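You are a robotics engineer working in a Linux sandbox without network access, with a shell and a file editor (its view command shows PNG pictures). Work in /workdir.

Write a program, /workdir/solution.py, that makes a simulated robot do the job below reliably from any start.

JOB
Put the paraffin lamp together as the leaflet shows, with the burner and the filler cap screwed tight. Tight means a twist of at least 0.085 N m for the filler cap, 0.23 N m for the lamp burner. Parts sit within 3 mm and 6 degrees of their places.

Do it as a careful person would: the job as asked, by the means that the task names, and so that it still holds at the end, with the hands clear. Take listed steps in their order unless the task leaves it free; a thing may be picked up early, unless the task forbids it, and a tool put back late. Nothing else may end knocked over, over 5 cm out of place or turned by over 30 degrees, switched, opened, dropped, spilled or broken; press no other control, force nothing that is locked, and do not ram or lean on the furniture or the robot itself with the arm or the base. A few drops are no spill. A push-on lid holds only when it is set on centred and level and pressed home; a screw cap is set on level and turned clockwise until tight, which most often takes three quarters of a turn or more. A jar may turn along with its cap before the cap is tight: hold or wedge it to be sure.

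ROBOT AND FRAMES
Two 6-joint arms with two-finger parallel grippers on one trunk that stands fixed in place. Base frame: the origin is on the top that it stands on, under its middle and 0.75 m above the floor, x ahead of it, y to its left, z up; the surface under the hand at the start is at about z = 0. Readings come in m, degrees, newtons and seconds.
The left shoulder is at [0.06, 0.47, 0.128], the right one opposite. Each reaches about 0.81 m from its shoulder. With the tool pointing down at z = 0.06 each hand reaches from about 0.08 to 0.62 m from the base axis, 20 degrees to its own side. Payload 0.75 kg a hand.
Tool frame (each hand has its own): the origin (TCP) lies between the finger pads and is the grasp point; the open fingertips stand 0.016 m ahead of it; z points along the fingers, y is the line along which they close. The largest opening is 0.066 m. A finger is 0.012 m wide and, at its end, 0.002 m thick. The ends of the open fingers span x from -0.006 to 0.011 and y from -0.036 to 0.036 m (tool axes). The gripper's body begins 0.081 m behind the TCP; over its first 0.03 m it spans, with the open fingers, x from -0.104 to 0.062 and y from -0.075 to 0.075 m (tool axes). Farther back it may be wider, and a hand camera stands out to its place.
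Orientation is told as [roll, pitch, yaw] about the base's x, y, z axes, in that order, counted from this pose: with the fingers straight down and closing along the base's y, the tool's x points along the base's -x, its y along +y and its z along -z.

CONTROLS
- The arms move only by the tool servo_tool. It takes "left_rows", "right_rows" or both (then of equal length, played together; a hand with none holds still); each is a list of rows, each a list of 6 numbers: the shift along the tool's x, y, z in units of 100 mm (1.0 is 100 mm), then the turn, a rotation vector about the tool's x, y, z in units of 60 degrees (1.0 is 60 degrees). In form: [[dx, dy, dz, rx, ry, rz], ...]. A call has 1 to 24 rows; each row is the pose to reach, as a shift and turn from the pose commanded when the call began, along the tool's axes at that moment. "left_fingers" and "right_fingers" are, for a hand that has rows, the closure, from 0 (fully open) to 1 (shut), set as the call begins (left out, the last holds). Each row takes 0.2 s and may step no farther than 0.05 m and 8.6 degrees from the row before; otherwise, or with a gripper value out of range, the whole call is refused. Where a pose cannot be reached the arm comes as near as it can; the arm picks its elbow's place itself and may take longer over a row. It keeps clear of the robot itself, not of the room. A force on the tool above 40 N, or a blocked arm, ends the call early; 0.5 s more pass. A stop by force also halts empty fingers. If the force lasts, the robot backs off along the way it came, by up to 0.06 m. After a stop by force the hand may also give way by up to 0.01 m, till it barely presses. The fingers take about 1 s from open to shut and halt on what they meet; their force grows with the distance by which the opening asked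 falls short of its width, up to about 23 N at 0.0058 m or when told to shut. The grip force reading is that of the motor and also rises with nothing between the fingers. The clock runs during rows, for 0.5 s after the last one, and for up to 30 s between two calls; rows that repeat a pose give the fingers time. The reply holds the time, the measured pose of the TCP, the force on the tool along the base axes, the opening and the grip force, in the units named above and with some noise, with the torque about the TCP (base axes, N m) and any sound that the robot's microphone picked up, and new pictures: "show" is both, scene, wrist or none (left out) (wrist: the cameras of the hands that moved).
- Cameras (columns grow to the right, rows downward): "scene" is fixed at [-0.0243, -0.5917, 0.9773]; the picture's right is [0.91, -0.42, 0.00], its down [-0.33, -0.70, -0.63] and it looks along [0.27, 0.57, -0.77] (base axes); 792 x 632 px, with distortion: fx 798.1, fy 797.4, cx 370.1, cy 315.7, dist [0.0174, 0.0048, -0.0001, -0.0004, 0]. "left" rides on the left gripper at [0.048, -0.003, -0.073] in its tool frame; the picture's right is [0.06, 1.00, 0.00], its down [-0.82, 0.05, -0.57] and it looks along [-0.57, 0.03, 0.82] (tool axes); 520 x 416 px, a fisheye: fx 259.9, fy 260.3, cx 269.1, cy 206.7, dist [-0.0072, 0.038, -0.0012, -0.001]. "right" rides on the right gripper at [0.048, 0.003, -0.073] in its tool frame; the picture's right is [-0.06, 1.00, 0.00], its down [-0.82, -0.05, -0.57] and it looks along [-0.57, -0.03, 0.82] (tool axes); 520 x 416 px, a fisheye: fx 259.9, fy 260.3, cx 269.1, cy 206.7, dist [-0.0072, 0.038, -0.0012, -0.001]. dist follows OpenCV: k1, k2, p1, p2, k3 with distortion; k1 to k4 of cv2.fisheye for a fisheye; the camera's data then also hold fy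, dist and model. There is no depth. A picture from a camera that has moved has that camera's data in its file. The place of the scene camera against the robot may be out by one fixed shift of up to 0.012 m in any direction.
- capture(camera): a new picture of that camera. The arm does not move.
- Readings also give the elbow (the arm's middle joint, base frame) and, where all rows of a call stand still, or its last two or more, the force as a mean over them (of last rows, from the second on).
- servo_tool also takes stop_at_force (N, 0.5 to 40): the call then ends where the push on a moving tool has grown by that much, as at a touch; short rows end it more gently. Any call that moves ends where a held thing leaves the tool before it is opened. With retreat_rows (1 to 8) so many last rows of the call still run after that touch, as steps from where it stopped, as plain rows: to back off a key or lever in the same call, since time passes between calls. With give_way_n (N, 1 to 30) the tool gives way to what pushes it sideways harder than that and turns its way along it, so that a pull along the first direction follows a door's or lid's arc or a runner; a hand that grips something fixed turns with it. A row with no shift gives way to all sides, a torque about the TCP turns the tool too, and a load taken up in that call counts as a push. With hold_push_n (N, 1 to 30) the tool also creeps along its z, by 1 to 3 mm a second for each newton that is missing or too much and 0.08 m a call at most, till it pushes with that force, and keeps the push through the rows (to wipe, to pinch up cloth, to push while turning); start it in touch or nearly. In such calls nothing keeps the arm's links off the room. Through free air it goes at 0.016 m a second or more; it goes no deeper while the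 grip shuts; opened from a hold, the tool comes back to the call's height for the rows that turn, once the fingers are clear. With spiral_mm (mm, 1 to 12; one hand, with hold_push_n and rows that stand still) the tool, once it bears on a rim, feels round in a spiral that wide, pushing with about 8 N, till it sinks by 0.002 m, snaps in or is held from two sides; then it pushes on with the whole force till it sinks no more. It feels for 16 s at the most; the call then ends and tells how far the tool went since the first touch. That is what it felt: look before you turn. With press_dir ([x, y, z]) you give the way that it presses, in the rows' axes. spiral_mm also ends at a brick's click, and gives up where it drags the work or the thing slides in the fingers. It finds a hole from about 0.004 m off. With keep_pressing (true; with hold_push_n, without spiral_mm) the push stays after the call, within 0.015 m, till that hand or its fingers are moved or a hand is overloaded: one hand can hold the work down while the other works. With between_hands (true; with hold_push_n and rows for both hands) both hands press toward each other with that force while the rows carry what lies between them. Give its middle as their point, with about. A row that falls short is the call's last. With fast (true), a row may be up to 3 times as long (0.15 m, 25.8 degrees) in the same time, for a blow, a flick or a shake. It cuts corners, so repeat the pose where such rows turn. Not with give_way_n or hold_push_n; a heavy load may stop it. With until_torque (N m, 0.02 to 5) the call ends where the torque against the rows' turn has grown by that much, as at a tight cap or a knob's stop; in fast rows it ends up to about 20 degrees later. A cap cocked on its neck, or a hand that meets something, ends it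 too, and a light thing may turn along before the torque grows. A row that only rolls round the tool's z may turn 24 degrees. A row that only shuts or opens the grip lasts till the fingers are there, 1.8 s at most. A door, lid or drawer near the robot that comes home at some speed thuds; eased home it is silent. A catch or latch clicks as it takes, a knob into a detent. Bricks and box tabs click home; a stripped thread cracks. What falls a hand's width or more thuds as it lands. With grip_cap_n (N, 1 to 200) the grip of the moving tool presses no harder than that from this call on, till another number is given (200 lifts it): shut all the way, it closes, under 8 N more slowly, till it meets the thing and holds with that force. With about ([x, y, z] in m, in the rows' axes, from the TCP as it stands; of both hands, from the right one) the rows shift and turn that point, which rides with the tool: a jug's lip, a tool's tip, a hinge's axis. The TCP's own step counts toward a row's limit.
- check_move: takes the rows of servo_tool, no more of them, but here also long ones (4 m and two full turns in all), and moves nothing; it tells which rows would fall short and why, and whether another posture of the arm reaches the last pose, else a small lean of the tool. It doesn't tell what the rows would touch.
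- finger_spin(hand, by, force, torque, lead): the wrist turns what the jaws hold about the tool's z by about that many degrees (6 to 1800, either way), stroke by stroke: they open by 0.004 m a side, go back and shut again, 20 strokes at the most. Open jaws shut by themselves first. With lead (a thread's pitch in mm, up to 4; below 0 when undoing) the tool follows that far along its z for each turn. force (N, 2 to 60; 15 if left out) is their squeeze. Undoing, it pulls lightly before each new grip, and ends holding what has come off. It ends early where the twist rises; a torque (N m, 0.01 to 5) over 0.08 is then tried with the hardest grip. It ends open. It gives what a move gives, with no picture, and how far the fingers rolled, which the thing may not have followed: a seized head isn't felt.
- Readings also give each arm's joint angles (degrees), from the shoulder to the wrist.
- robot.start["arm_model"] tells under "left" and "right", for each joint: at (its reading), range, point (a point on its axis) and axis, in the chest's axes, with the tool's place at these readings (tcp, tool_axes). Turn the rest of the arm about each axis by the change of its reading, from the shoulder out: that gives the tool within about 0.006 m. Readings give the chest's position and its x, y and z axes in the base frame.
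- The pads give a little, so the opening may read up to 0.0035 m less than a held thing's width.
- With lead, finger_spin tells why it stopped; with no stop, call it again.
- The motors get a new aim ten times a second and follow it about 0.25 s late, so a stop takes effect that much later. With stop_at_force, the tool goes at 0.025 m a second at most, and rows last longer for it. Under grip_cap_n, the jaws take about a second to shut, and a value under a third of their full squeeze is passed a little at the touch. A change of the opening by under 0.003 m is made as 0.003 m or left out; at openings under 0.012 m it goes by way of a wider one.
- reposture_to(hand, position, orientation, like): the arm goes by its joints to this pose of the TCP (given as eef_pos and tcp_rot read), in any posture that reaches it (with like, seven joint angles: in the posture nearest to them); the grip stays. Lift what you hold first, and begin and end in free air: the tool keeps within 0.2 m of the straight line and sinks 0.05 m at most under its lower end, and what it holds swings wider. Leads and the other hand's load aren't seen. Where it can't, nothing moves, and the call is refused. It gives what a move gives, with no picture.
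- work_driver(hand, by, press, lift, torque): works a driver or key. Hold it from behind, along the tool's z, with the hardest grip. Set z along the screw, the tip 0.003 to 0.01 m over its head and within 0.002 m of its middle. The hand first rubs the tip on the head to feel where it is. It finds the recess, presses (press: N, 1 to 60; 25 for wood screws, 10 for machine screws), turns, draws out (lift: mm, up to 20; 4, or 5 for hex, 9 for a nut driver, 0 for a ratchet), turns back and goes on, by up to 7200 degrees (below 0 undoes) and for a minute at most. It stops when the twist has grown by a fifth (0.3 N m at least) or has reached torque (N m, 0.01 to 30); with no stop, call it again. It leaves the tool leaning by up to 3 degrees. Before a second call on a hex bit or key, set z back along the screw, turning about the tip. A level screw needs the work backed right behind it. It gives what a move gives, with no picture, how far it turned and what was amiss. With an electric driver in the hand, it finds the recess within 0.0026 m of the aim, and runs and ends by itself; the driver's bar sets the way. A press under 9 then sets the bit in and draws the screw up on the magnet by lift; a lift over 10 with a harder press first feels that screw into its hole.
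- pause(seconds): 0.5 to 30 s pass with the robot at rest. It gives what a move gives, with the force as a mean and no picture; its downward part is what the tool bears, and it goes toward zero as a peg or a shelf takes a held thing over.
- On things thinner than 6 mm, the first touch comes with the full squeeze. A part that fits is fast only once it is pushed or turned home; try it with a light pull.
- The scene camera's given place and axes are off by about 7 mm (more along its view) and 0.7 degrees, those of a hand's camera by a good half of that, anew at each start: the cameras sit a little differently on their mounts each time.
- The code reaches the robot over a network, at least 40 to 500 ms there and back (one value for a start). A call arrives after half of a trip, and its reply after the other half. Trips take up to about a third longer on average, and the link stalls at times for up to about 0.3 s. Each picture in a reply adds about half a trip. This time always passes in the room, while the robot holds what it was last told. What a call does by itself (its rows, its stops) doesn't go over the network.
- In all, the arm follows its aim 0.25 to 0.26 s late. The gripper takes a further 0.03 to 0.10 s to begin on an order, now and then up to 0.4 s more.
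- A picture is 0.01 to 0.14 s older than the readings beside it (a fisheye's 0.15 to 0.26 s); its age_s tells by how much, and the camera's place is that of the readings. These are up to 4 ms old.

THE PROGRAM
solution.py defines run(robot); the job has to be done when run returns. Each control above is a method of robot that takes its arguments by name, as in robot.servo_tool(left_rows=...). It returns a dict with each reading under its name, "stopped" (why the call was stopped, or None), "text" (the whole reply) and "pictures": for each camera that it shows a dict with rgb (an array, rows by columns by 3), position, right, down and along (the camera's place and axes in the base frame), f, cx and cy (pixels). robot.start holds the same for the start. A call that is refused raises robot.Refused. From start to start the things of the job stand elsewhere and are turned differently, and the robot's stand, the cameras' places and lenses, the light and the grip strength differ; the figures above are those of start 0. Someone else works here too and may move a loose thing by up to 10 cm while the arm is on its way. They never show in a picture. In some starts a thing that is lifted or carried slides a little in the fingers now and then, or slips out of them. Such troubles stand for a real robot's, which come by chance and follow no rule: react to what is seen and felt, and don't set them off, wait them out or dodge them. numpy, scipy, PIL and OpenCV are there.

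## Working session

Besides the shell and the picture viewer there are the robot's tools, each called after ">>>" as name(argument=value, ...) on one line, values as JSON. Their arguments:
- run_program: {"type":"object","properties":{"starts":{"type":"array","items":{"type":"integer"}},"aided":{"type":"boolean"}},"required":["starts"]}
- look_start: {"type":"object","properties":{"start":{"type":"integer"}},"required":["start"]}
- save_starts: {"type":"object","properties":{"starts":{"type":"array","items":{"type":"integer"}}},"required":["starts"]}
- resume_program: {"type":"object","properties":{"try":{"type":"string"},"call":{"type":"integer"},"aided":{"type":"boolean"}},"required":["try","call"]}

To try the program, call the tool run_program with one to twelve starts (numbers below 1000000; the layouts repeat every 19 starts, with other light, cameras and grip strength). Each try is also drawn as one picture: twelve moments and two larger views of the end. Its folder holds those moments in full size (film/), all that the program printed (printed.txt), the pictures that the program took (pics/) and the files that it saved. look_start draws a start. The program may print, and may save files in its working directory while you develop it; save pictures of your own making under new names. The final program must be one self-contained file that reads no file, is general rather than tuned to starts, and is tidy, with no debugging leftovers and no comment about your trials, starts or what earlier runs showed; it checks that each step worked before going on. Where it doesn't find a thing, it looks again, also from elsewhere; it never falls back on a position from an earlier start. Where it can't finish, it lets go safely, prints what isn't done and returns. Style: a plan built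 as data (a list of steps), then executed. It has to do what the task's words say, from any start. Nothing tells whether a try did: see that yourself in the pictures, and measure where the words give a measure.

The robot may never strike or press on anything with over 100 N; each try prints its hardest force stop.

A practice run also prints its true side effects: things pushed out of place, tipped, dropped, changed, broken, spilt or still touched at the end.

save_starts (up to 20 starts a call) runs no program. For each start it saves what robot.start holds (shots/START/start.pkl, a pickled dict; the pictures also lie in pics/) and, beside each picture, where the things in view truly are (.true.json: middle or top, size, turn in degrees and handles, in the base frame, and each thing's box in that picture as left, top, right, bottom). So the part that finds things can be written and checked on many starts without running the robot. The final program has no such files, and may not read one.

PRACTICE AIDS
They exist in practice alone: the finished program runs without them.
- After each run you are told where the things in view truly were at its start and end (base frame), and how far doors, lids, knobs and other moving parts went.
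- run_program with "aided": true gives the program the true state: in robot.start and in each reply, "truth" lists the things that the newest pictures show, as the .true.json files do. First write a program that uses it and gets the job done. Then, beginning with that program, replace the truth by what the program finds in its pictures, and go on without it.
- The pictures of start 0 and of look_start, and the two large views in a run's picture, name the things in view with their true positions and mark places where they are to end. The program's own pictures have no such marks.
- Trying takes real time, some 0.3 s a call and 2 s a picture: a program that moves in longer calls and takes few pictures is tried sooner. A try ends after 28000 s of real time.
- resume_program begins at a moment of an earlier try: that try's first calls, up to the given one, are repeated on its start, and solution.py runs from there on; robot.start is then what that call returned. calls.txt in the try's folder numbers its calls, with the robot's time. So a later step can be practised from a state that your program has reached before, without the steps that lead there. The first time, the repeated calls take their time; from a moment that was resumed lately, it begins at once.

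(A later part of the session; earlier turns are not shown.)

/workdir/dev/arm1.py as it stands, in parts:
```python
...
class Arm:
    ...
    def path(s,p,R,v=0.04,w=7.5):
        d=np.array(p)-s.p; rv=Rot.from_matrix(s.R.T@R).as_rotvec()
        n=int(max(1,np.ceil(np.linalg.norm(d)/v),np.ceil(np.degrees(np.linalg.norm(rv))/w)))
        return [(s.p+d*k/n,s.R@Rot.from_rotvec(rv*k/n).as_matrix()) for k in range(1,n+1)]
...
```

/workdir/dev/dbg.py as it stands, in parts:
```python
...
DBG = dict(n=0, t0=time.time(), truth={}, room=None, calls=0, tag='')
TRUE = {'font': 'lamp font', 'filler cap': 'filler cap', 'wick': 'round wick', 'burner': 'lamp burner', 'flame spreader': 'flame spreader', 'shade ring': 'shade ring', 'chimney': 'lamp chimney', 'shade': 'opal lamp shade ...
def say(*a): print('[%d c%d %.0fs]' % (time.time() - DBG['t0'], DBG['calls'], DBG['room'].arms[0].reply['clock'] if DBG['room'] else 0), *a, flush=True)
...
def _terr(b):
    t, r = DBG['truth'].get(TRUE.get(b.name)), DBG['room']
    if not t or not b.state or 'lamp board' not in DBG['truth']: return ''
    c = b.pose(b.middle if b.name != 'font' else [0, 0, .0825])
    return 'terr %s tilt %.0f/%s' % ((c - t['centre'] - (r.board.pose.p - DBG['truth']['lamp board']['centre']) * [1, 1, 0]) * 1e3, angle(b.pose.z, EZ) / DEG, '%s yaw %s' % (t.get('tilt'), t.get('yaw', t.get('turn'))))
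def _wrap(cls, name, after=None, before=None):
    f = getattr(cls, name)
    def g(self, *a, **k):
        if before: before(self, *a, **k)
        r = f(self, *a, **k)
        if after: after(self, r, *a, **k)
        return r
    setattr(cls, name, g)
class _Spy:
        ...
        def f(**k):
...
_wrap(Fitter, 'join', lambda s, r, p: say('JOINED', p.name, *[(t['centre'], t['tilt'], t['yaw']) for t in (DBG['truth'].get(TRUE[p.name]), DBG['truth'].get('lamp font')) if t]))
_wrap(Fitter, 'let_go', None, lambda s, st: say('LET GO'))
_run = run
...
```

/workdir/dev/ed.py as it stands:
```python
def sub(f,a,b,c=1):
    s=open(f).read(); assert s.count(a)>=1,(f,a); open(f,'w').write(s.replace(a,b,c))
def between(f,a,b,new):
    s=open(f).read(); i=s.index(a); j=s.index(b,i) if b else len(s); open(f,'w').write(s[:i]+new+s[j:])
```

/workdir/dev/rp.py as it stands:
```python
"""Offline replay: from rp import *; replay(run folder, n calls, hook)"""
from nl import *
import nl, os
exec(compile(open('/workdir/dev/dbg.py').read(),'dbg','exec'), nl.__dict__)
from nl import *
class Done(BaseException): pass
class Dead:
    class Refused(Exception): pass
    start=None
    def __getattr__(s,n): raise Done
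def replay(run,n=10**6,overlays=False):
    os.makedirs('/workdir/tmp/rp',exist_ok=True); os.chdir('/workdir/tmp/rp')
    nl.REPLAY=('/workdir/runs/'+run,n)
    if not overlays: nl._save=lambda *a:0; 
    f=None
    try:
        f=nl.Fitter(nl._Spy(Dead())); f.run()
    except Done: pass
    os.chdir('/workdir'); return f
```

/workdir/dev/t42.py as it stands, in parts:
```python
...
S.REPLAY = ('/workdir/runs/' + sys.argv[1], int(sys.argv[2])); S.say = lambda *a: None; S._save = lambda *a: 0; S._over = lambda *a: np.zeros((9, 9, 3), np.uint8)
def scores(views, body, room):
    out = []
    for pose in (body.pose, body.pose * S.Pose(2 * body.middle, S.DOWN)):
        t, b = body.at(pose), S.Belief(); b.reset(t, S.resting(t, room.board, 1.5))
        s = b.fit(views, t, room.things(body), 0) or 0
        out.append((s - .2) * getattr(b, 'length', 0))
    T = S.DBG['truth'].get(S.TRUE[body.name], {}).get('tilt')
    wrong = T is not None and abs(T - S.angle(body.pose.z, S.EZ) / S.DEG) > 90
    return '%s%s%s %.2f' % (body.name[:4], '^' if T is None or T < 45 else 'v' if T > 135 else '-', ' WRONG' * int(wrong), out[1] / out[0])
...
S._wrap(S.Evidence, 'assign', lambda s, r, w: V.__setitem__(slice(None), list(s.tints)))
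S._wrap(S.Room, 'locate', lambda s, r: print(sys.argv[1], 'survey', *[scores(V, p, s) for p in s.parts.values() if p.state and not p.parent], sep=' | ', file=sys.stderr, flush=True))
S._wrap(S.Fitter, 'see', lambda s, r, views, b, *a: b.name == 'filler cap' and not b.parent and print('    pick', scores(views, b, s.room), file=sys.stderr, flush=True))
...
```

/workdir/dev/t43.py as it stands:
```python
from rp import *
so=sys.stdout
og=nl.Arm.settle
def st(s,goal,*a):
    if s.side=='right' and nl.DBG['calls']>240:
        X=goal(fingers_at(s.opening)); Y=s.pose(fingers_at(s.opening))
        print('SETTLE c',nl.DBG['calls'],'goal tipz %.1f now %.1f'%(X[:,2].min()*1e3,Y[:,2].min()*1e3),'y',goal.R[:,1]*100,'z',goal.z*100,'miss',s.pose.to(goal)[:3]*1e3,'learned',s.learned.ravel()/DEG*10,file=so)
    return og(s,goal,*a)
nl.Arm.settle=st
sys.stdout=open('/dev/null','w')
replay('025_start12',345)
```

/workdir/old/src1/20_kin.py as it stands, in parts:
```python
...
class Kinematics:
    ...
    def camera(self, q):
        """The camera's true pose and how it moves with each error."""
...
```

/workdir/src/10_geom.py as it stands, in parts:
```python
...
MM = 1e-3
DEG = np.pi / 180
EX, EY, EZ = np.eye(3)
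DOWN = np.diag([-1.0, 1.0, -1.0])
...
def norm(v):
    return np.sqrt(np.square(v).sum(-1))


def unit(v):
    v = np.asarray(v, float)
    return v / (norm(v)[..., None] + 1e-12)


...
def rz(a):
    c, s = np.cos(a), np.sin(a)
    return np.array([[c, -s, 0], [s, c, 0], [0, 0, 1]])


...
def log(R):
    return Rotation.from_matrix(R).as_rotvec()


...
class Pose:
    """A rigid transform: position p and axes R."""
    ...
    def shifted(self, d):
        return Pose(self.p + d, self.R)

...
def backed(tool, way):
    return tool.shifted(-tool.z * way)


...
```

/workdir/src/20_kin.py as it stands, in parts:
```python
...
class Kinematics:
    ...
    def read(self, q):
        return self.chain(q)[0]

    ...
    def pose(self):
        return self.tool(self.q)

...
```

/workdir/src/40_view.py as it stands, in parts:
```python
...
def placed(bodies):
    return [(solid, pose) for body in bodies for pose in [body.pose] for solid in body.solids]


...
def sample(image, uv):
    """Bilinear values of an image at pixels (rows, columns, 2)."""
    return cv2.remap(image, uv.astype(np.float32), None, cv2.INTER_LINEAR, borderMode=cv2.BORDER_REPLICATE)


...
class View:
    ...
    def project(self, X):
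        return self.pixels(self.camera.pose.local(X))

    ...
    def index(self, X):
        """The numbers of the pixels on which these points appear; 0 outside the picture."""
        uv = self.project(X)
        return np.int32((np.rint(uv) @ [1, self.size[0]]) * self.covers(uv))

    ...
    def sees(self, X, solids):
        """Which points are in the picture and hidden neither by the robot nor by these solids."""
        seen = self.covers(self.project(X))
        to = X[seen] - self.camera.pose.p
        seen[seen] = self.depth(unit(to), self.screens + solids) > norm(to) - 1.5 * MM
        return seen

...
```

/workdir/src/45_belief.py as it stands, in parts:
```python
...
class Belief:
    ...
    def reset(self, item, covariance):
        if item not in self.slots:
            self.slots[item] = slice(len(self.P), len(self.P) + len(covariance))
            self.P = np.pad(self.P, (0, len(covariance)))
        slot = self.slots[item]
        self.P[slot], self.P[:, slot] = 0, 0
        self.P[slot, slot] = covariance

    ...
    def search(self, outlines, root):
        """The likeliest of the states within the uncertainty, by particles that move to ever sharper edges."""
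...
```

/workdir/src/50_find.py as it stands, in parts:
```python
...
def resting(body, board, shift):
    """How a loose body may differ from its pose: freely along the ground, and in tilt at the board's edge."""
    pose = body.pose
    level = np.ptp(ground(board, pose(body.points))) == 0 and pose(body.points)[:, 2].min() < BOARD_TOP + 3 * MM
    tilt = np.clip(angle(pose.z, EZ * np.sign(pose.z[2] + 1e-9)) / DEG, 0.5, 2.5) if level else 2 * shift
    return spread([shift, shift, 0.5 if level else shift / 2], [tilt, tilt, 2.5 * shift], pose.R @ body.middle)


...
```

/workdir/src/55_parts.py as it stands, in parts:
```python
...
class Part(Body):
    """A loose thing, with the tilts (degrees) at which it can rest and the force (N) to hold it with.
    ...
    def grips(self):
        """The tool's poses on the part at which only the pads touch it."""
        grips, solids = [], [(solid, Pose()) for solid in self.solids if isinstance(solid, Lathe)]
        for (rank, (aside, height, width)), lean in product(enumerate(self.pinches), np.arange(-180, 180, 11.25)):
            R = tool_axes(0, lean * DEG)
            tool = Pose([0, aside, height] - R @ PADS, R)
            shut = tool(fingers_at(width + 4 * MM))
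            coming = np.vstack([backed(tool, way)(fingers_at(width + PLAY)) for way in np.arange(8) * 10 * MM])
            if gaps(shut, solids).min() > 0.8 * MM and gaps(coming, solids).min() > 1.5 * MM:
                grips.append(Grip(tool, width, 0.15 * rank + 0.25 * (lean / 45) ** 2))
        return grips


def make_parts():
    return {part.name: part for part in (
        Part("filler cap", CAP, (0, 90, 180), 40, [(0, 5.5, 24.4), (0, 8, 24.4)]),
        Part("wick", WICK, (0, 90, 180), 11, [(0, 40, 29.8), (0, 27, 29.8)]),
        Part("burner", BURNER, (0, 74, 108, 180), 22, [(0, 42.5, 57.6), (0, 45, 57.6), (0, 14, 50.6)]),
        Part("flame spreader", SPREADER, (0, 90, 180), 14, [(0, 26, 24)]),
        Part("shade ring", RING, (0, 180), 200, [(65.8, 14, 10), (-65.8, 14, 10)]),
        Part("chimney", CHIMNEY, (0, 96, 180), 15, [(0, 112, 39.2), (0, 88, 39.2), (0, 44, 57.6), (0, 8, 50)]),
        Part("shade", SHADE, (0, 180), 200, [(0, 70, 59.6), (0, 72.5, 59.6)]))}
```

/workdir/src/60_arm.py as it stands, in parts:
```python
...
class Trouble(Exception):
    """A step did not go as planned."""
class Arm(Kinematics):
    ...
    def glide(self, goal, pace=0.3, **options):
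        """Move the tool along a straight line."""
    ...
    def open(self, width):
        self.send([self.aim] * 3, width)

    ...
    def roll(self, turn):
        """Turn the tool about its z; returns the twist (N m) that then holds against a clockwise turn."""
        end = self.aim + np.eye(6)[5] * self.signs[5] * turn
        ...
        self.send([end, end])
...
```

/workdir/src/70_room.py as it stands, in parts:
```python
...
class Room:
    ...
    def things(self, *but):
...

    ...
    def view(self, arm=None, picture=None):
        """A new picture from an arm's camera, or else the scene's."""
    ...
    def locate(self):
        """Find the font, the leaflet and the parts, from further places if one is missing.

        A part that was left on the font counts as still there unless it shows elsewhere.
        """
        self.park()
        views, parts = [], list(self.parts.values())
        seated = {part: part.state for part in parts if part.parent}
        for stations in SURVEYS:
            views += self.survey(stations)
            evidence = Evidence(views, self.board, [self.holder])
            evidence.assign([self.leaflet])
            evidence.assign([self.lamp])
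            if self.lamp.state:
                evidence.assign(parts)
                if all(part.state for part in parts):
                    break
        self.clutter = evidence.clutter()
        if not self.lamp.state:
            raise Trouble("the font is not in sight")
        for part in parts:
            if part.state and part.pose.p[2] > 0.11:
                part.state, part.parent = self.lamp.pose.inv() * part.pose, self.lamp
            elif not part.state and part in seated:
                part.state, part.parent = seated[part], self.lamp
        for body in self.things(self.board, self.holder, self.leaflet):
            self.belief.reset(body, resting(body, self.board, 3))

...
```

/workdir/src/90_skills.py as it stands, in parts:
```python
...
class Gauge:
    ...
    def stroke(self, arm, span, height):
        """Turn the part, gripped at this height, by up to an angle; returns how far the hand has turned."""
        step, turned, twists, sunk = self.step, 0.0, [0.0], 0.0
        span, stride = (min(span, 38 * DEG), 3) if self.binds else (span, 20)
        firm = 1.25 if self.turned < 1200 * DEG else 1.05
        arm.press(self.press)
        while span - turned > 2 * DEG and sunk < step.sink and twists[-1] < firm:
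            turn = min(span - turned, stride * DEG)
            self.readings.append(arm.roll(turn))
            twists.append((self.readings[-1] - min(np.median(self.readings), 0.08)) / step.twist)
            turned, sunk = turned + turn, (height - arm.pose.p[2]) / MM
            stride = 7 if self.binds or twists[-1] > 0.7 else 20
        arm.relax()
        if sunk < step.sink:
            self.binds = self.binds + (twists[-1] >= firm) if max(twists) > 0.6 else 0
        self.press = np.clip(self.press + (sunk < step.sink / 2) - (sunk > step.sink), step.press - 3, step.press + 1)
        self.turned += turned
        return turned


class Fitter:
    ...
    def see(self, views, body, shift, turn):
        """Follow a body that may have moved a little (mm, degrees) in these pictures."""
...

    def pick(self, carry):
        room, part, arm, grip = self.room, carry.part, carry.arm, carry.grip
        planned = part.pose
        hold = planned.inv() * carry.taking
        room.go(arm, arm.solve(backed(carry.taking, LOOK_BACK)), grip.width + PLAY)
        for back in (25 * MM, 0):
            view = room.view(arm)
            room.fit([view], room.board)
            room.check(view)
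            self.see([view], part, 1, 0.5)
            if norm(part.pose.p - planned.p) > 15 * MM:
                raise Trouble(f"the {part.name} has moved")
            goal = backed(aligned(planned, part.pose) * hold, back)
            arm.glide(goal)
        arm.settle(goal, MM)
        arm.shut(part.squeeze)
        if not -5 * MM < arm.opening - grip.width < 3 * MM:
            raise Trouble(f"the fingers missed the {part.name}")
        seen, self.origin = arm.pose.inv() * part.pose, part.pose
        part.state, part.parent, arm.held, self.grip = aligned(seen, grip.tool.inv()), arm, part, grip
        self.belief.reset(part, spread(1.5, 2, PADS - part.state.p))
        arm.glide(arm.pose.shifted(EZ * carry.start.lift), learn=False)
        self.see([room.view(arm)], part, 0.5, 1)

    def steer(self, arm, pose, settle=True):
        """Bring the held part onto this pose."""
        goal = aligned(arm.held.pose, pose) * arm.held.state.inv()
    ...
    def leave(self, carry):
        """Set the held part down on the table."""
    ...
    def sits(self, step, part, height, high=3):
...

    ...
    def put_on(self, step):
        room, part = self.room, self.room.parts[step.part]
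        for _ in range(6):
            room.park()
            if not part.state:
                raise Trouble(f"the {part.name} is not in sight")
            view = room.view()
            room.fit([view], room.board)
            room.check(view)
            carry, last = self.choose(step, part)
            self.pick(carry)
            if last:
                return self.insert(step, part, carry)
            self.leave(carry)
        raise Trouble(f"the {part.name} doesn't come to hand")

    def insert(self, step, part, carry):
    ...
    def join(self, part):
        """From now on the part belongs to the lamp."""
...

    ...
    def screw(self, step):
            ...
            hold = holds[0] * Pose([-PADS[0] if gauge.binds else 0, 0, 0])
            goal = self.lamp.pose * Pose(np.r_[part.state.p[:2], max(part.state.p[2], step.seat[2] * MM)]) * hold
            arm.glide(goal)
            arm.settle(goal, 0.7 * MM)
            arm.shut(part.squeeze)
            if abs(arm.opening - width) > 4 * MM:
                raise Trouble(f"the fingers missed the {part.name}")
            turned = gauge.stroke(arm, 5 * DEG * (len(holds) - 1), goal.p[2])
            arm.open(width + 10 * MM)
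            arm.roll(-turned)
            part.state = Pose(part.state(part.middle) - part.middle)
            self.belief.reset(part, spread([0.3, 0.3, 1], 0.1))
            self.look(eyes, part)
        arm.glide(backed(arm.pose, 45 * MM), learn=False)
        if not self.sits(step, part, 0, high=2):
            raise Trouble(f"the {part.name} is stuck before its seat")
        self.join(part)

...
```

```bash
cd /workdir && python3 - <<'EOF'
s = open('dev/t42.py').read()
a, b = s.index('def scores'), s.index('V = []')
s = s[:a] + '''def step(view, body, room, z):
    t = np.arange(24) * 15 * S.DEG; pose = body.pose
    X = pose(np.array([np.c_[r * np.cos(t), r * np.sin(t), 0 * t + z] for r in (6.3, 10.3)]) * S.MM)
    to = view.camera.pose.p - pose([0, 0, z * S.MM]); c = S.unit(to) @ pose.z * (1 if z else -1)
    px = view.f[0] / S.norm(to) * S.MM * c
    seen = view.sees(X[1], S.placed(room.things(body)))
    if c < .3 or seen.mean() < .7: return None
    L = np.log(S.sample(view.rgb, view.project(X)).sum(-1))
    return '%.1f:%d' % (px, 100 * np.median(np.abs(L[0] - L[1])[seen]))
def scores(views, body, room):
    T = S.DBG['truth'].get(S.TRUE[body.name], {}).get('tilt')
    return '%s ' % T + ' '.join(filter(None, [step(v, body, room, z) for v in views for z in (0, 14)]))
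''' + s[b:]
s = s.replace("if p.state and not p.parent]", "if p.state and not p.parent and p.name == 'filler cap']")
open('dev/t43.py', 'w').write(s)
EOF
export OMP_NUM_THREADS=1; (for a in "033_start23 300" "033_start13 36" "033_start11 36" "032_start12 36" "031_start9 36" ; do python3 dev/t43.py $a; done >/dev/null 2> tmp/a1.txt &) ; for a in "032_start17 125" "033_start26 36" "032_start15 36" "032_start8 36" "031_start18 100" ; do python3 dev/t43.py $a; done >/dev/null 2> tmp/a2.txt; sleep 25; cat tmp/a1.txt tmp/a2.txt | tr '\n' ' ' | sed 's/ 03/\n03/g; s/  */ /g'
```

```text
033_start23 | survey | 180 0.4:40 0.4:37 0.4:20 0.7:30 pick 180 1.4:132
033_start23 | survey | 180 0.7:31 pick 180 1.5:41 pick 180 2.3:52 pick 180 1.8:51
033_start23 | survey | 180 0.4:23 0.5:43 0.7:33 pick 180 1.3:26 pick 180 1.9:42
033_start13 | survey | 0 0.4:10 0.4:10 0.6:2 0.6:13 pick 0 1.5:2 pick 0 2.2:4
033_start11 | survey | 0 0.5:12 0.5:11 0.4:4 0.7:4 0.7:3 0.4:13 pick 0 1.3:1 pick 0 1.8:0
032_start12 | survey | 0 0.5:7 0.3:13 0.4:18 0.7:2 0.4:17 0.4:14 pick 0 1.5:1 pick 0 2.2:2
031_start9 | survey | 0 0.4:3 0.3:3 0.4:9 0.7:3 0.4:18 0.5:15 pick 0 1.1:2 pick 0 1.5:1
032_start17 | survey | 180 0.4:18 0.7:31 0.4:52 pick 180 1.4:44 pick 180 2.1:23 pick 180 1.7:23 pick 180 1.3:119 pick 180 2.2:101 pick 90 1.6:60 pick 90 1.0:4 pick 90 1.8:4
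033_start26 | survey | 0 0.6:3 0.6:3 0.6:5 0.5:11 0.5:9 pick 0 1.1:2 pick 0 1.5:4
032_start15 | survey | 0 0.5:11 0.5:12 0.7:2 0.6:11 pick 0 1.4:2 pick 0 2.2:3
032_start8 | survey | 0 0.3:10 0.3:11 0.4:5 0.6:6 0.8:4 pick 0 1.4:1 pick 0 1.9:2
031_start18 | survey | 0 0.4:12 0.4:12 0.4:10 0.7:6 0.3:12 pick 0 1.3:4 pick 0 1.8:5 
```

```bash
cd /workdir && python3 - <<'EOF'
import sys; sys.path.insert(0, 'dev')
from ed import *
p = 'src/55_parts.py'
sub(p, '''        return grips


def make_parts():
    return {part.name: part for part in (
        Part("filler cap",''', '''        return grips

    def reverse(self, views, others):
        """Turn the pose end over end if the pictures ask for it; tells whether they did."""
        return False


class Cap(Part):
    """Its outline is the same both ways up: only the hollow at its foot tells the ends apart."""

    RINGS = np.array([[rz(turn)[:, 0] * radius for turn in np.arange(24) * 15 * DEG] for radius in (6.3, 10.3)]) * MM

    def reverse(self, views, others):
        turned, ends = self.pose * Pose(2 * self.middle, DOWN), [(0.5 / MM, False)]
        for view, end in product(views, (self.pose, turned)):
            to, X = end.p - view.camera.pose.p, end(self.RINGS)
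            seen = view.sees(X[1], placed(others))
            if seen.mean() > 0.7:
                inner, outer = np.log(sample(view.rgb, view.project(X)).sum(-1))
                hollow = np.median(np.abs(inner - outer)[seen]) > 0.16
                ends.append((view.f[0] * (to @ end.z) / (to @ to), hollow == (end is turned)))
        if max(ends)[1]:
            self.state = self.state * Pose(2 * self.middle, DOWN)
        return max(ends)[1]


def make_parts():
    return {part.name: part for part in (
        Cap("filler cap",''')
p = 'src/70_room.py'
sub(p, '''        for part in parts:
            if part.state and part.pose.p[2] > 0.11:''', '''        for part in parts:
            if part.state:
                part.reverse(views, self.things(part))
            if part.state and part.pose.p[2] > 0.11:''')
p = 'src/90_skills.py'
sub(p, '''    def pick(self, carry):
        room,''', '''    def pick(self, carry):
        """Take the part and lift it; tells False instead if a close look shows it the other way round."""
        room,''')
sub(p, '''                raise Trouble(f"the {part.name} has moved")
            goal =''', '''                raise Trouble(f"the {part.name} has moved")
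            if part.reverse([view], room.things(part)):
                self.belief.reset(part, resting(part, room.board, 3))
                return False
            goal =''')
sub(p, '''        self.see([room.view(arm)], part, 0.5, 1)

    def steer''', '''        self.see([room.view(arm)], part, 0.5, 1)
        return True

    def steer''')
sub(p, '''            self.pick(carry)
            if last:
                return self.insert(step, part, carry)
            self.leave(carry)
''', '''            if self.pick(carry):
                if last:
                    return self.insert(step, part, carry)
                self.leave(carry)
''')
sub(p, '''            arm.open(width + 10 * MM)
            arm.roll(-turned)
''', '''            arm.open(width + 10 * MM)
            clear = goal.p + 2 * part.middle + EZ * (3 - step.tips) * MM
            arm.glide(arm.pose.shifted(EZ * (clear - arm.pose.p)), learn=False)
            arm.roll(-turned)
''')
sub(p, '''        arm.glide(backed(arm.pose, 45 * MM), learn=False)
        if not self.sits(step, part, 0, high=2)''', '''        arm.glide(backed(arm.pose, 35 * MM), learn=False)
        if not self.sits(step, part, 0, high=2)''')
sub(p, '''        span, stride = (min(span, 38 * DEG), 3) if self.binds else (span, 20)
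''', '''        span, stride = min(span, 38 * DEG) if self.binds else span, 3 if self.binds or not self.turned else 20
''')
sub(p, "stride = 7 if self.binds or twists[-1] > 0.7 else 20", "stride = 7 if self.binds or twists[-1] * step.twist > 0.06 else 20")
sub('dev/dbg.py', "_wrap(Fitter, 'let_go'", "_wrap(Cap, 'reverse', lambda s, r, *a: r and say('REVERSED', _terr(s)))\n_wrap(Fitter, 'let_go'")
EOF
./mk.sh dbg; cat > dev/t41.py <<'EOF'
import sys; sys.path.insert(0, '/workdir/dev')
from rp import *
def stop(s, r): print(sys.argv[1], nl._terr(s.parts['filler cap']))
nl.say = lambda *a: 'REV' in a[0] and print(*a)
nl._wrap(nl.Room, 'locate', stop)
try: replay(sys.argv[1], int(sys.argv[2]))
except SystemExit: pass
EOF
export OMP_NUM_THREADS=1; python3 dev/t41.py 033_start23 66 | grep -v "^   " & python3 dev/t41.py 033_start13 40 | grep -v "^   "; wait; grep -B12 -A2 "burner isn't where" runs/033_start13/log.txt | grep -v settled | sed 's/terr//; s/^\[[0-9]* /[/; s/  */ /g; s/\[ /[/g; s/array//g' | cut -c1-170
```

```text
033_start13 terr [-0.8  1.3 -0.1] tilt 0/0 yaw 130.0
033_start23 terr [-0.3  0.3 -0.5] tilt 180/180 yaw -43.0
filler cap: the filler cap has moved
REVERSED terr [0.2 1.4 0.4] tilt 180/180 yaw -41.0
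033_start23 terr [0.2 1.4 0.4] tilt 180/180 yaw -41.0
[c301 544s] see font #0 sup 0.55 moved [0. -0. -0.] 0.0 [-0.7 0. -1. ] tilt 0/0 yaw -90.0
[c301 544s] see wick #30 sup 0.51 moved [0.1 0.4 0.1] 0.4 [-0.4 0. -0.5] tilt 0/1 yaw -161.0
[c301 544s] misfit at 0 [0.5 0.5 0.3] [-0.2 0.4]
[c301 544s] misfit at 0 [0.5 0.5 0.3] [-0.2 0.4]
[c307 553s] see font #0 sup 0.53 moved [-0.1 -0. 0. ] 0.2 [-0.6 0.2 -1. ] tilt 0/0 yaw -90.0
[c307 553s] see wick #31 sup 0.48 moved [-0.2 -0.1 -0.4] 0.5 [-0.6 0.2 -0.7] tilt 0/0 yaw -161.0
[c307 553s] misfit at 0 [0.3 0.3 0.1] [0. 0.3]
[c307 553s] JOINED wick ([0.29, 0.04, 0.147], 0, -161.0) ([0.29, 0.04, 0.095], 0, -90.0)
[c313 576s] plan burner
[c313 576s] CARRY burner left grip z 43 beta 11 cost 0.0+0.0 to seat q [67.9 -7. 131.2 3.2 44.4 8.9] [59.8 17. 76.6 4.9 75.2 -0.4]
[c316 587s] see burner #32 sup 0.53 moved [0.6 -1. 0.2] 1.1 [-0.1 -1.3 -1.3] tilt 1/0 yaw -143.0
[c318 592s] see burner #33 sup 0.06 moved [0. 0. 0.] 0.0 [-51. -14.2 -1.5] tilt 1/0 yaw -144.0
burner: the burner isn't where it should be
[c318 592s] LET GO
[c344 664s] LOCATED board [322.1 43.1 0. ] [7.9 9.6 9.3 8.1 4.8 6. 8.4 9. 8.3 8.2 8.9 9.3 9. 8.9 7.5 8.9 9.1 8.8] mem 592
```

>>> run_program(starts=[23,42,36,21], aided=true)

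```text
start 23: the program ran to its end; ended at 1551 s after 756 calls; force stops 0; side effects: none; picture: runs/034_start23/film.png
truly, at the start (base frame, m): round wick middle [0.452, -0.006, 0.039], turned -179.0 degrees; flame spreader middle [0.149, -0.049, 0.018], turned -169.0 degrees; shade ring middle [0.43, -0.202, 0.026], turned -40.0 degrees; lamp chimney middle [0.209, 0.37, 0.079], turned 45.0 degrees; opal lamp shade middle [0.347, 0.33, 0.052], turned 103.0 degrees; filler cap middle [0.128, 0.233, 0.007], turned -43.0 degrees; lamp burner middle [0.259, -0.11, 0.037], turned -90.0 degrees; lamp font middle [0.29, 0.04, 0.095], turned -90.0 degrees; lamp board middle [0.32, 0.04, 0.012], turned -90.0 degrees; paraffin lamp leaflet middle [0.622, 0.276, 0.133], turned -81.0 degrees
truly, at the end (base frame, m): shade ring middle [0.289, 0.041, 0.168], turned 29.0 degrees; lamp chimney middle [0.29, 0.04, 0.221], turned 18.0 degrees; opal lamp shade middle [0.29, 0.04, 0.213], turned 93.0 degrees; filler cap middle [0.29, -0.012, 0.128], turned -114.0 degrees; lamp burner middle [0.289, 0.04, 0.145], turned -89.0 degrees; khaki shorts middle [0.341, -0.474, 0.034], its own corners (two of the hem, then the upper outer ends) [[0.351, -0.428, 0.001], [0.222, -0.437, 0.001], [0.223, -0.541, 0.006], [0.371, -0.567, 0.002]], the middle of its top edge [0.265, -0.494, 0.001], 18% lying open
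The lamp is put together.

[920 c756 1551s] END mem 591 cpu 98

start 42: the program ran to its end; ended at 1730 s after 719 calls; force stops 0; side effects: none; picture: runs/034_start42/film.png
truly, at the start (base frame, m): round wick middle [0.452, -0.006, 0.039], turned -179.0 degrees; flame spreader middle [0.149, -0.049, 0.018], turned -169.0 degrees; shade ring middle [0.43, -0.202, 0.026], turned -40.0 degrees; lamp chimney middle [0.209, 0.37, 0.079], turned 45.0 degrees; opal lamp shade middle [0.347, 0.33, 0.052], turned 103.0 degrees; filler cap middle [0.128, 0.233, 0.007], turned -43.0 degrees; lamp burner middle [0.259, -0.11, 0.037], turned -90.0 degrees; lamp font middle [0.29, 0.04, 0.095], turned -90.0 degrees; lamp board middle [0.32, 0.04, 0.012], turned -90.0 degrees; paraffin lamp leaflet middle [0.622, 0.276, 0.133], turned -81.0 degrees; khaki shorts middle [0.341, -0.473, 0.034], its own corners (two of the hem, then the upper outer ends) [[0.351, -0.428, 0.001], [0.222, -0.437, 0.001], [0.223, -0.541, 0.006], [0.371, -0.567, 0.002]], the middle of its top edge [0.265, -0.494, 0.001], 18% lying open
truly, at the end (base frame, m): shade ring middle [0.289, 0.041, 0.168], turned 29.0 degrees; lamp chimney middle [0.288, 0.042, 0.221], turned 13.0 degrees; opal lamp shade middle [0.289, 0.041, 0.213], turned 55.0 degrees; filler cap middle [0.288, -0.01, 0.128], turned 148.0 degrees; khaki shorts middle [0.341, -0.473, 0.034], its own corners (two of the hem, then the upper outer ends) [[0.351, -0.428, 0.001], [0.222, -0.437, 0.001], [0.223, -0.541, 0.006], [0.371, -0.567, 0.002]], the middle of its top edge [0.265, -0.494, 0.001], 18% lying open
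The lamp is put together.

[995 c719 1730s] END mem 592 cpu 102

start 36: the program ran to its end; ended at 1878 s after 952 calls; force stops 0; side effects: none; picture: runs/034_start36/film.png
truly, at the start (base frame, m): round wick middle [0.265, 0.36, 0.039], turned 149.0 degrees; flame spreader middle [0.46, 0.043, 0.03], turned 15.0 degrees; shade ring middle [0.482, -0.168, 0.023], turned -120.0 degrees; lamp chimney middle [0.058, 0.117, 0.026], turned -82.0 degrees; opal lamp shade middle [0.38, 0.36, 0.052], turned -90.0 degrees; filler cap middle [0.141, 0.123, 0.007], turned 167.0 degrees; lamp burner middle [0.322, -0.106, 0.037], turned 175.0 degrees; lamp font middle [0.29, 0.09, 0.095], turned -90.0 degrees; khaki shorts middle [0.341, -0.424, 0.034], its own corners (two of the hem, then the upper outer ends) [[0.351, -0.378, 0.001], [0.222, -0.387, 0.001], [0.223, -0.491, 0.006], [0.371, -0.517, 0.002]], the middle of its top edge [0.265, -0.444, 0.001], 18% lying open; lamp board middle [0.32, 0.09, 0.012], turned -90.0 degrees; paraffin lamp leaflet middle [0.609, 0.389, 0.133], turned -83.0 degrees
truly, at the end (base frame, m): shade ring middle [0.289, 0.091, 0.168], turned -5.0 degrees; lamp chimney middle [0.288, 0.091, 0.221], turned 60.0 degrees; opal lamp shade middle [0.288, 0.092, 0.213], turned -122.0 degrees; filler cap middle [0.287, 0.04, 0.128], turned -143.0 degrees; khaki shorts middle [0.341, -0.424, 0.034], its own corners (two of the hem, then the upper outer ends) [[0.351, -0.378, 0.001], [0.222, -0.387, 0.001], [0.223, -0.491, 0.006], [0.371, -0.517, 0.002]], the middle of its top edge [0.265, -0.444, 0.001], 18% lying open; paraffin lamp leaflet middle [0.609, 0.389, 0.133], turned -83.0 degrees
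wick: the wick has moved
shade ring: the shade ring isn't where it should be
The lamp is put together.

[1151 c952 1878s] END mem 632 cpu 175

start 21: the program ran to its end; ended at 1442 s after 689 calls; force stops 0; side effects: none; picture: runs/034_start21/film.png
truly, at the start (base frame, m): round wick middle [0.417, -0.01, 0.039], turned -39.0 degrees; flame spreader middle [0.395, -0.119, 0.03], turned 178.0 degrees; shade ring middle [0.373, -0.26, 0.026], turned 14.0 degrees; lamp chimney middle [0.063, 0.114, 0.026], turned 108.0 degrees; opal lamp shade middle [0.38, 0.31, 0.052], turned -90.0 degrees; filler cap middle [0.155, 0.279, 0.007], turned 23.0 degrees; lamp burner middle [0.15, 0.183, 0.032], turned 143.0 degrees; lamp font middle [0.29, 0.04, 0.095], turned -90.0 degrees; lamp board middle [0.32, 0.04, 0.012], turned -90.0 degrees; paraffin lamp leaflet middle [0.617, 0.305, 0.133], turned -87.0 degrees
truly, at the end (base frame, m): round wick middle [0.287, 0.043, 0.147], turned 156.0 degrees; flame spreader middle [0.288, 0.043, 0.175], turned -156.0 degrees; shade ring middle [0.287, 0.042, 0.168], turned 79.0 degrees; lamp chimney middle [0.288, 0.042, 0.221], turned 106.0 degrees; opal lamp shade middle [0.286, 0.041, 0.213], turned 154.0 degrees; filler cap middle [0.286, -0.01, 0.128], turned -70.0 degrees; lamp burner middle [0.287, 0.043, 0.145], turned -155.0 degrees; khaki shorts middle [0.341, -0.474, 0.034], its own corners (two of the hem, then the upper outer ends) [[0.351, -0.428, 0.001], [0.222, -0.437, 0.001], [0.223, -0.541, 0.006], [0.371, -0.567, 0.002]], the middle of its top edge [0.265, -0.494, 0.001], 18% lying open
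wick: the wick has moved
The lamp is put together.

[882 c689 1442s] END mem 590 cpu 99
```

```bash
cd /workdir; cat > dev/tight.py <<'EOF'
"""python3 dev/tight.py RUN..: per screw step: strokes, true turn, last readings, final height"""
import sys, re, glob
for d in [x for a in sys.argv[1:] for x in sorted(glob.glob('runs/' + a + '*'))]:
    out, T, Y, h = [], [], [], None
    for l in open(d + '/log.txt'):
        if 'STROKE' in l: T, Y = [], []
        m = re.search(r'see (filler|burner).*yaw (\S+)', l)
        if m: Y.append(float(m.group(2)))
        m = re.search(r'misfit at 0 \[\s*(\S+)\s+(\S+)', l)
        if m: h = m.group(2)
        if ' TW ' in l: T.append([x.split(':') for x in l.split('TW')[1].split()])
        if 'JOINED filler' in l or 'JOINED burner' in l:
            turn = sum((a - b + 20) % 360 - 20 for a, b in zip(Y, Y[1:]))
            out.append('n%d true%.0f h%s end %s max%.2f' % (len(T), turn, h, '/'.join('%d' % round(100 * float(s[-1][1])) for s in T[-4:]), max(float(x[1]) for s in T for x in s)))
    print(d[5:], *out, sep=' | ')
EOF
python3 dev/tight.py 033 034; cat dev/acc.py | head -20; grep -B9 -A2 "ring isn't where" runs/034_start36/log.txt | grep -v settled | sed 's/terr//; s/^\[[0-9]* /[/; s/  */ /g; s/\[ /[/g; s/array//g' | cut -c1-170
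```

```text
033_start11 | n10 true732 h0.7 end 4/15/15/20 max0.20 | n3 true6 h0.2 end 75/40/48 max0.75
033_start13 | n11 true735 h0.4 end 13/17/29/16 max0.29 | n5 true726 h0.2 end 10/44/44/38 max0.44
033_start23
033_start26 | n11 true735 h0.4 end 11/17/20/24 max0.24 | n5 true718 h0.1 end 7/46/50/49 max0.50
034_start21 | n10 true734 h0.5 end 4/16/19/19 max0.19 | n5 true733 h0.1 end 8/44/47/40 max0.47
034_start23 | n11 true735 h0.4 end 10/18/23/27 max0.27 | n5 true721 h0.1 end 11/42/48/63 max0.63
034_start36 | n10 true717 h0.6 end 2/15/18/19 max0.19 | n5 true731 h0. end 9/38/46/48 max0.48
034_start42 | n10 true715 h0.5 end 6/18/17/19 max0.19 | n5 true730 h0.2 end 7/45/46/46 max0.46
import re,glob,sys,numpy as np,collections
R=collections.defaultdict(list)
for f in sorted(glob.glob('/workdir/runs/0*/log.txt')):
    if int(f.split('/')[-2][:3])<int(sys.argv[1]): continue
    L=open(f).read().split('\n'); M=[]
    for l in L:
        if 'misfit' in l: M.append([float(x) for x in re.findall(r'-?\d+\.\d*',l.split('misfit at')[1])][-5:])
        if 'JOINED' in l:
            name=l.split('JOINED')[1].split('(')[0].strip(); t=re.findall(r'\(\[([^\]]*)\], (\d+), (-?[\d.]+)\)',l)
            if len(t)==2:
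                a,b=[np.array(eval(x[0])) for x in t]; d=(a-b)[:2]*1e3
                R[name].append((f.split('/')[-2][:3]+'/'+f.split('start')[1].split('/')[0],M[-2][3:],M[-1],d,int(t[0][1]),float(t[0][2])))
for n,r in R.items():
    if n=='filler cap': continue
    print(n,'vision beside',np.percentile([x[2][0] for x in r],[50,90,100]).round(1),'above',np.percentile([x[2][1] for x in r],[0,100]).round(1),'lean',np.percentile([x[2][2] for x in r],[50,100]).round(1),'true',np.percentile([np.hypot(*x[3]) for x in r],[50,90,100]).round(1),'tilt',max(x[4] for x in r))
for n in sys.argv[2:]:
    for x in R[n]: print(x[0],x[1],x[2][3:],x[3].round(),x[5])
[c725 1394s] see shade ring #94 sup 0.40 moved [0.4 -0.3 -0.2] 1.0 [0.7 1.7 7.9] tilt 1/1 yaw -47.0
[c725 1394s] misfit at 20 [0.6 2.6 0.8] [0.6 -0.1]
[c736 1405s] see font #0 sup 0.37 moved [-0.3 0.3 -0.1] 0.0 [0.7 1.9 -0.4] tilt 0/0 yaw -91.0
[c736 1405s] see shade ring #95 sup 0.45 moved [-0.1 0. 0.5] 0.6 [-0.3 1. 8.4] tilt 1/2 yaw -47.0
[c736 1405s] misfit at 9 [0.7 4.1 0.8] [-0.7 -0.1]
[c740 1409s] see font #0 sup 0.34 moved [0.1 0. -0.1] 0.0 [1. 2. -0.5] tilt 0/0 yaw -91.0
[c740 1409s] see shade ring #96 sup 0.22 moved [0. 0. 0.] 0.0 [0.4 1.7 -3.6] tilt 1/8 yaw -49.0
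shade ring: the shade ring isn't where it should be
[c740 1409s] LET GO
[c748 1426s] route right 7
```

```bash
cd /workdir && n=$(grep -n "CARRY shade ring" runs/034_start36/log.txt | head -1 | cut -d: -f1); sed -n "$n,+62p" runs/034_start36/log.txt | grep -v "settled\|misfit\|route\|^     [lfwbc]" | sed 's/terr//; s/^\[[0-9]* /[/; s/  */ /g; s/\[ /[/g; s/array//g' | cut -c1-150; python3 dev/acc.py 31 shade | cut -c1-150
```

```text
[c648 1278s] CARRY shade ring right grip z 14 beta 23 cost 0.1+0.2 to seat q [40.8 37.6 69.9 4. 63.2 30.5] [71. 30.8 57.2 10.2 68.4 -17.5]
[c652 1290s] see shade ring #82 sup 0.62 moved [0.6 -0.6 -0.3] 0.9 [1.1 -0.6 -0.6] tilt 16/17 yaw -120.0
[c654 1294s] see shade ring #83 sup 0.60 moved [0.1 -0.1 0.1] 0.0 [1.2 -0.7 -0.4] tilt 16/17 yaw -120.0
[c657 1300s] shut right 8.5 30.6
[c659 1302s] see shade ring #84 sup 0.58 moved [-2.5 -1. -0.1] 0.5 [1.5 -0.7 0.7] tilt 16/17 yaw -123.0
[c663 1310s] see font #0 sup 0.58 moved [-0.2 0.1 -0.2] 0.1 [0.2 1.4 -0.2] tilt 0/0 yaw -91.0
[c666 1325s] WATCH (([-183.7, 190.3, 60.3]), ([88.9, -40.4, 136.2, -31. , 52.7, 50.6])) own [-66.6 -71.5 115.3]
[c668 1325s] see font #0 sup 0.57 moved [-0. -0.1 -0. ] 0.0 [0.1 1.3 -0.2] tilt 0/0 yaw -91.0
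[c668 1325s] see shade ring #85 sup 0.56 moved [1.3 -2.5 -1.1] 1.4 [2. -0.7 1.4] tilt 1/1 yaw -47.0
[c671 1328s] see font #0 sup 0.59 moved [-0.1 -0.3 0. ] 0.0 [0.1 0.9 -0.2] tilt 0/0 yaw -91.0
[c671 1328s] see shade ring #86 sup 0.55 moved [-0. -0.2 -0.1] 0.2 [0.2 0.9 1.1] tilt 0/0 yaw -47.0
[c677 1334s] see font #0 sup 0.56 moved [0.2 0. 0.1] 0.0 [0.4 0.9 -0.1] tilt 0/0 yaw -91.0
[c677 1334s] see shade ring #87 sup 0.52 moved [-0.1 -0.2 0.1] 0.2 [0.6 0. 0.9] tilt 0/0 yaw -47.0
[c685 1343s] see font #0 sup 0.57 moved [0. 0.1 0. ] 0.0 [0.3 1.1 -0.1] tilt 0/0 yaw -91.0
[c685 1343s] see shade ring #88 sup 0.55 moved [0.2 0.6 -0.7] 0.4 [0.8 1.1 0.5] tilt 1/0 yaw -47.0
[c695 1355s] see font #0 sup 0.55 moved [0.2 -0.1 -0. ] 0.0 [0.6 0.9 -0.2] tilt 0/0 yaw -91.0
[c695 1355s] see shade ring #89 sup 0.56 moved [-0. 0. -0.4] 0.3 [0.8 1.1 1.1] tilt 1/0 yaw -47.0
[c699 1358s] see font #0 sup 0.53 moved [-0.3 0. -0.1] 0.1 [0.4 1. -0.3] tilt 0/0 yaw -91.0
[c699 1358s] see shade ring #90 sup 0.52 moved [1.3 -1.2 6.5] 5.2 [0.4 1. 0.7] tilt 5/5 yaw -48.0
[c702 1364s] see font #0 sup 0.55 moved [-0. 0. 0.] 0.0 [0.4 1. -0.3] tilt 0/0 yaw -91.0
[c702 1364s] see shade ring #91 sup 0.54 moved [-4.3 4.2 0.8] 10.6 [-1.2 3.3 13.5] tilt 6/6 yaw -46.0
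[c706 1375s] see font #0 sup 0.43 moved [-0. 0. 0.] 0.0 [0.3 1. -0.3] tilt 0/0 yaw -91.0
[c706 1375s] see shade ring #92 sup 0.46 moved [-0.3 -0.4 0.5] 0.3 [0.6 2.1 11.1] tilt 1/0 yaw -46.0
[c714 1383s] see font #0 sup 0.44 moved [0.2 0.3 0. ] 0.0 [0.5 1.3 -0.3] tilt 0/0 yaw -91.0
[c714 1383s] see shade ring #93 sup 0.46 moved [0. -0.2 0.1] 0.2 [0.1 1.5 10.2] tilt 0/0 yaw -46.0
[c725 1394s] see font #0 sup 0.41 moved [0.5 0.2 -0.1] 0.1 [0.9 1.6 -0.3] tilt 0/0 yaw -91.0
[c725 1394s] see shade ring #94 sup 0.40 moved [0.4 -0.3 -0.2] 1.0 [0.7 1.7 7.9] tilt 1/1 yaw -47.0
[c736 1405s] see font #0 sup 0.37 moved [-0.3 0.3 -0.1] 0.0 [0.7 1.9 -0.4] tilt 0/0 yaw -91.0
[c736 1405s] see shade ring #95 sup 0.45 moved [-0.1 0. 0.5] 0.6 [-0.3 1. 8.4] tilt 1/2 yaw -47.0
[c740 1409s] see font #0 sup 0.34 moved [0.1 0. -0.1] 0.0 [1. 2. -0.5] tilt 0/0 yaw -91.0
[c740 1409s] see shade ring #96 sup 0.22 moved [0. 0. 0.] 0.0 [0.4 1.7 -3.6] tilt 1/8 yaw -49.0
shade ring: the shade ring isn't where it should be
[c740 1409s] LET GO
[c752 1438s] see shade ring #97 sup 0.42 moved [-8.2 3.4 -14.8] 17.4 [3. 0.4 -3.4] tilt 25/25 yaw -82.0
[c759 1454s] see shade ring #98 sup 0.61 moved [-5.8 1.1 -5.1] 6.3 [1.2 0.1 -1.1] tilt 6/6 yaw -80.0
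[c766 1470s] see shade ring #99 sup 0.61 moved [-1.6 1.3 -2.7] 0.3 [0.8 0. -0.4] tilt 0/0 yaw -81.0
[c790 1542s] LOCATED board [316.5 92.5 0.2] [8.8 9.5 9.5 8.9 8.9 9.5 8.5 9.6 8.6 8.5 9.3 9.2 8.4 7.4 8.6 9.2 9.3 9.3 9.6 7.3 9.1 8.8 9.5] mem 632
 shade ring [380.1 -119.9 26.3] [0.6 -0.4 0.3] tilt 0/0 yaw -81.0
wick vision beside [0.8 1.4 1.6] above [-0.3  0.8] lean [1.3 2. ] true [0.5 1.  1.4] tilt 0
burner vision beside [0.6 0.9 0.9] above [0.  0.8] lean [0.8 1.5] true [1.  1.3 1.4] tilt 0
flame spreader vision beside [0.9 1.3 1.3] above [0.2 1.1] lean [0.6 1.6] true [0.5 1.3 1.4] tilt 0
shade ring vision beside [0.7 1.3 1.4] above [-0.2  0.6] lean [0.6 0.8] true [0.  1.3 1.4] tilt 0
chimney vision beside [0.7 1.3 1.8] above [-0.4  0.9] lean [0.5 1. ] true [1. 1. 1.] tilt 0
shade vision beside [0.6 0.9 1.5] above [0.8 1.9] lean [0.4 0.8] true [1.4 2.2 2.2] tilt 0
031/12 [0.7, 0.8] [0.5, 0.6] [ 1. -1.] 130.0
031/18 [0.8, 0.2] [0.6, 0.2] [ 0. -2.] -155.0
031/9 [0.8, -0.1] [0.8, -0.2] [ 0. -2.] -85.0
032/12 [0.2, -0.1] [-0.2, -0.2] [ 0. -1.] 136.0
032/15 [-0.0, 0.0] [-0.7, -0.5] [ 0. -1.] -121.0
032/17 [-0.0, 0.4] [-0.6, 0.1] [0. 0.] -172.0
032/8 [1.0, 0.0] [0.1, -0.3] [ 0. -2.] -150.0
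033/11 [-0.1, 0.1] [0.1, 0.5] [ 1. -2.] -104.0
033/13 [0.5, 0.6] [0.1, 0.2] [ 0. -2.] 101.0
033/26 [0.7, 0.8] [1.0, 0.2] [ 1. -2.] -6.0
034/21 [1.0, -0.8] [1.2, -0.8] [-1. -1.] 154.0
034/23 [0.2, 0.6] [0.1, 0.5] [0. 0.] 93.0
034/36 [-0.1, 0.1] [-0.7, -0.3] [0. 0.] -122.0
034/42 [0.6, 0.0] [-0.1, -0.1] [ 0. -1.] 55.0
```

```bash
cd /workdir && cat > dev/sb.py <<'EOF'
import sys, re, glob, numpy as np
name = sys.argv[1]; R = []
for d in sorted(glob.glob('runs/03[1-9]*') + glob.glob('runs/04*')):
    try: L = open(d + '/log.txt').read().split('\n')
    except OSError: continue
    f, E, w = None, [], None
    for l in L:
        m = re.search(r'terr \[\s*(\S+)\s+(\S+)\s+(\S+?)\s*\]', l)
        if 'WATCH' in l: w = re.findall(r'-?\d+\.\d*', l.split('WATCH')[1]); E = []
        if m and 'see font' in l: f = np.array(m.groups(), float)
        if m and 'see %s #' % name in l and f is not None: E.append(np.array(m.groups(), float) - f)
        if 'JOINED %s (' % name in l:
            R.append([E[0], E[len(E) // 2], E[-2], E[-1]]); print(d[5:], 'obs', w[:2], 'own', w[-3:-1], *[e.round(1) for e in R[-1]])
print(np.mean(R, 0).round(1), np.std(R, 0).round(1))
EOF
python3 dev/sb.py shade | cut -c1-170;  python3 dev/sb.py chimney | tail -7 | head -4; python3 dev/sb.py "shade ring" | tail -7 | head -4; ls runs/034_start21/ov | tail -2
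```

```text
031_start12 obs ['-119.6', '-189.2'] own ['-39.9', '75.2'] [-0.7 -1.3  2.3] [ 0.1 -0.9  1.8] [-0.2 -0.1  2. ] [-0.5  0.1  2.3]
031_start18 obs ['-76.6', '-211.2'] own ['-44.4', '70.7'] [-1.1 -1.4  1.8] [-0.3 -1.2  1.6] [0.1 0.8 1.9] [0.1 1.1 2.1]
031_start9 obs ['-103.3', '-166.5'] own ['-37.4', '76.6'] [-2.1 -0.5  1.5] [-1.2 -0.3  1.3] [-0.3  0.8  1.5] [-0.3  0.9  1.8]
032_start12 obs ['-118.4', '-190.3'] own ['-43.9', '70.'] [-2.3 -2.6  1.5] [-0.3 -0.6  1. ] [ 0.3 -0.2  1.2] [-0.5  0.7  1.5]
032_start15 obs ['-135.7', '-140.2'] own ['-21.7', '68.1'] [-3.  -2.5  2. ] [-1.4 -0.8  1.7] [-1.   0.5  2.5] [-1.   1.1  2.1]
032_start17 obs ['-186.2', '-124.3'] own ['-0.1', '73.2'] [-3.5 -2.   2.9] [-0.6 -0.5  1.8] [-0.1 -0.2  2.4] [-0.2  0.1  2.2]
032_start8 obs ['-65.7', '-184.'] own ['-36.4', '73.5'] [-1.4 -0.2  1.9] [-0.3  0.7  1.3] [-0.1  0.9  1.7] [-0.5  1.9  1.7]
033_start11 obs ['-77.7', '-212.3'] own ['-52.2', '62.'] [-1.9 -1.8  2.2] [-1.4  0.1  1.6] [-0.7  1.1  2.4] [-0.8  1.8  2. ]
033_start13 obs ['-102.7', '-167.4'] own ['-39.6', '75.1'] [-1.9 -0.6  1.7] [0.  0.8 2.4] [0.4 0.9 1.5] [0.2 2.  2.2]
033_start26 obs ['-102.6', '-165.2'] own ['-34.3', '82.6'] [-1.  -2.6  2. ] [-0.2 -0.9  1.5] [-0.2  0.5  1.2] [-0.6  0.3  1.4]
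034_start21 obs ['54.3', '-187.6'] own ['-13.3', '5.3'] [-0.6 -1.8  1.2] [-0.9 -0.8  1.2] [-0.6 -0.8  1.4] [-0.6 -0.1  1.3]
034_start23 obs ['-66.', '-182.9'] own ['-46.6', '66.'] [-1.2 -2.8  2.1] [-1.1 -1.7  1.7] [-0.1 -1.   1.9] [ 0.  -0.7  1.9]
034_start36 obs ['-67.7', '-183.4'] own ['-47.', '51.9'] [-1.3 -2.5  1.6] [-0.9 -0.4  1.1] [-0.4  0.2  1.2] [-0.5  0.3  1.6]
034_start42 obs ['-68.', '-183.4'] own ['-50.4', '69.7'] [-1.1 -3.1  2. ] [ 0.  -1.4  1.5] [-0.3  0.3  1.6] [-0.3  0.6  1.3]
[[-1.6 -1.8  1.9]
 [-0.6 -0.6  1.5]
 [-0.2  0.3  1.7]
 [-0.4  0.7  1.8]] [[0.8 0.9 0.4]
 [0.5 0.7 0.3]
 [0.4 0.6 0.4]
 [0.3 0.8 0.3]]
[[-0.2  0.3  2.5]
 [-0.5  0.6  1.6]
 [-0.2  0.5  1.3]
 [-0.4  0.5  1.7]] [[1.1 1.2 1.1]
[[ 0.1 -0.5  1.7]
 [-0.2  0.6  0.9]
 [-0.1  0.4  0.8]
 [-0.2  0.3  0.8]] [[1.2 1.5 0.9]
086_shade.jpg
087_shade.jpg
```

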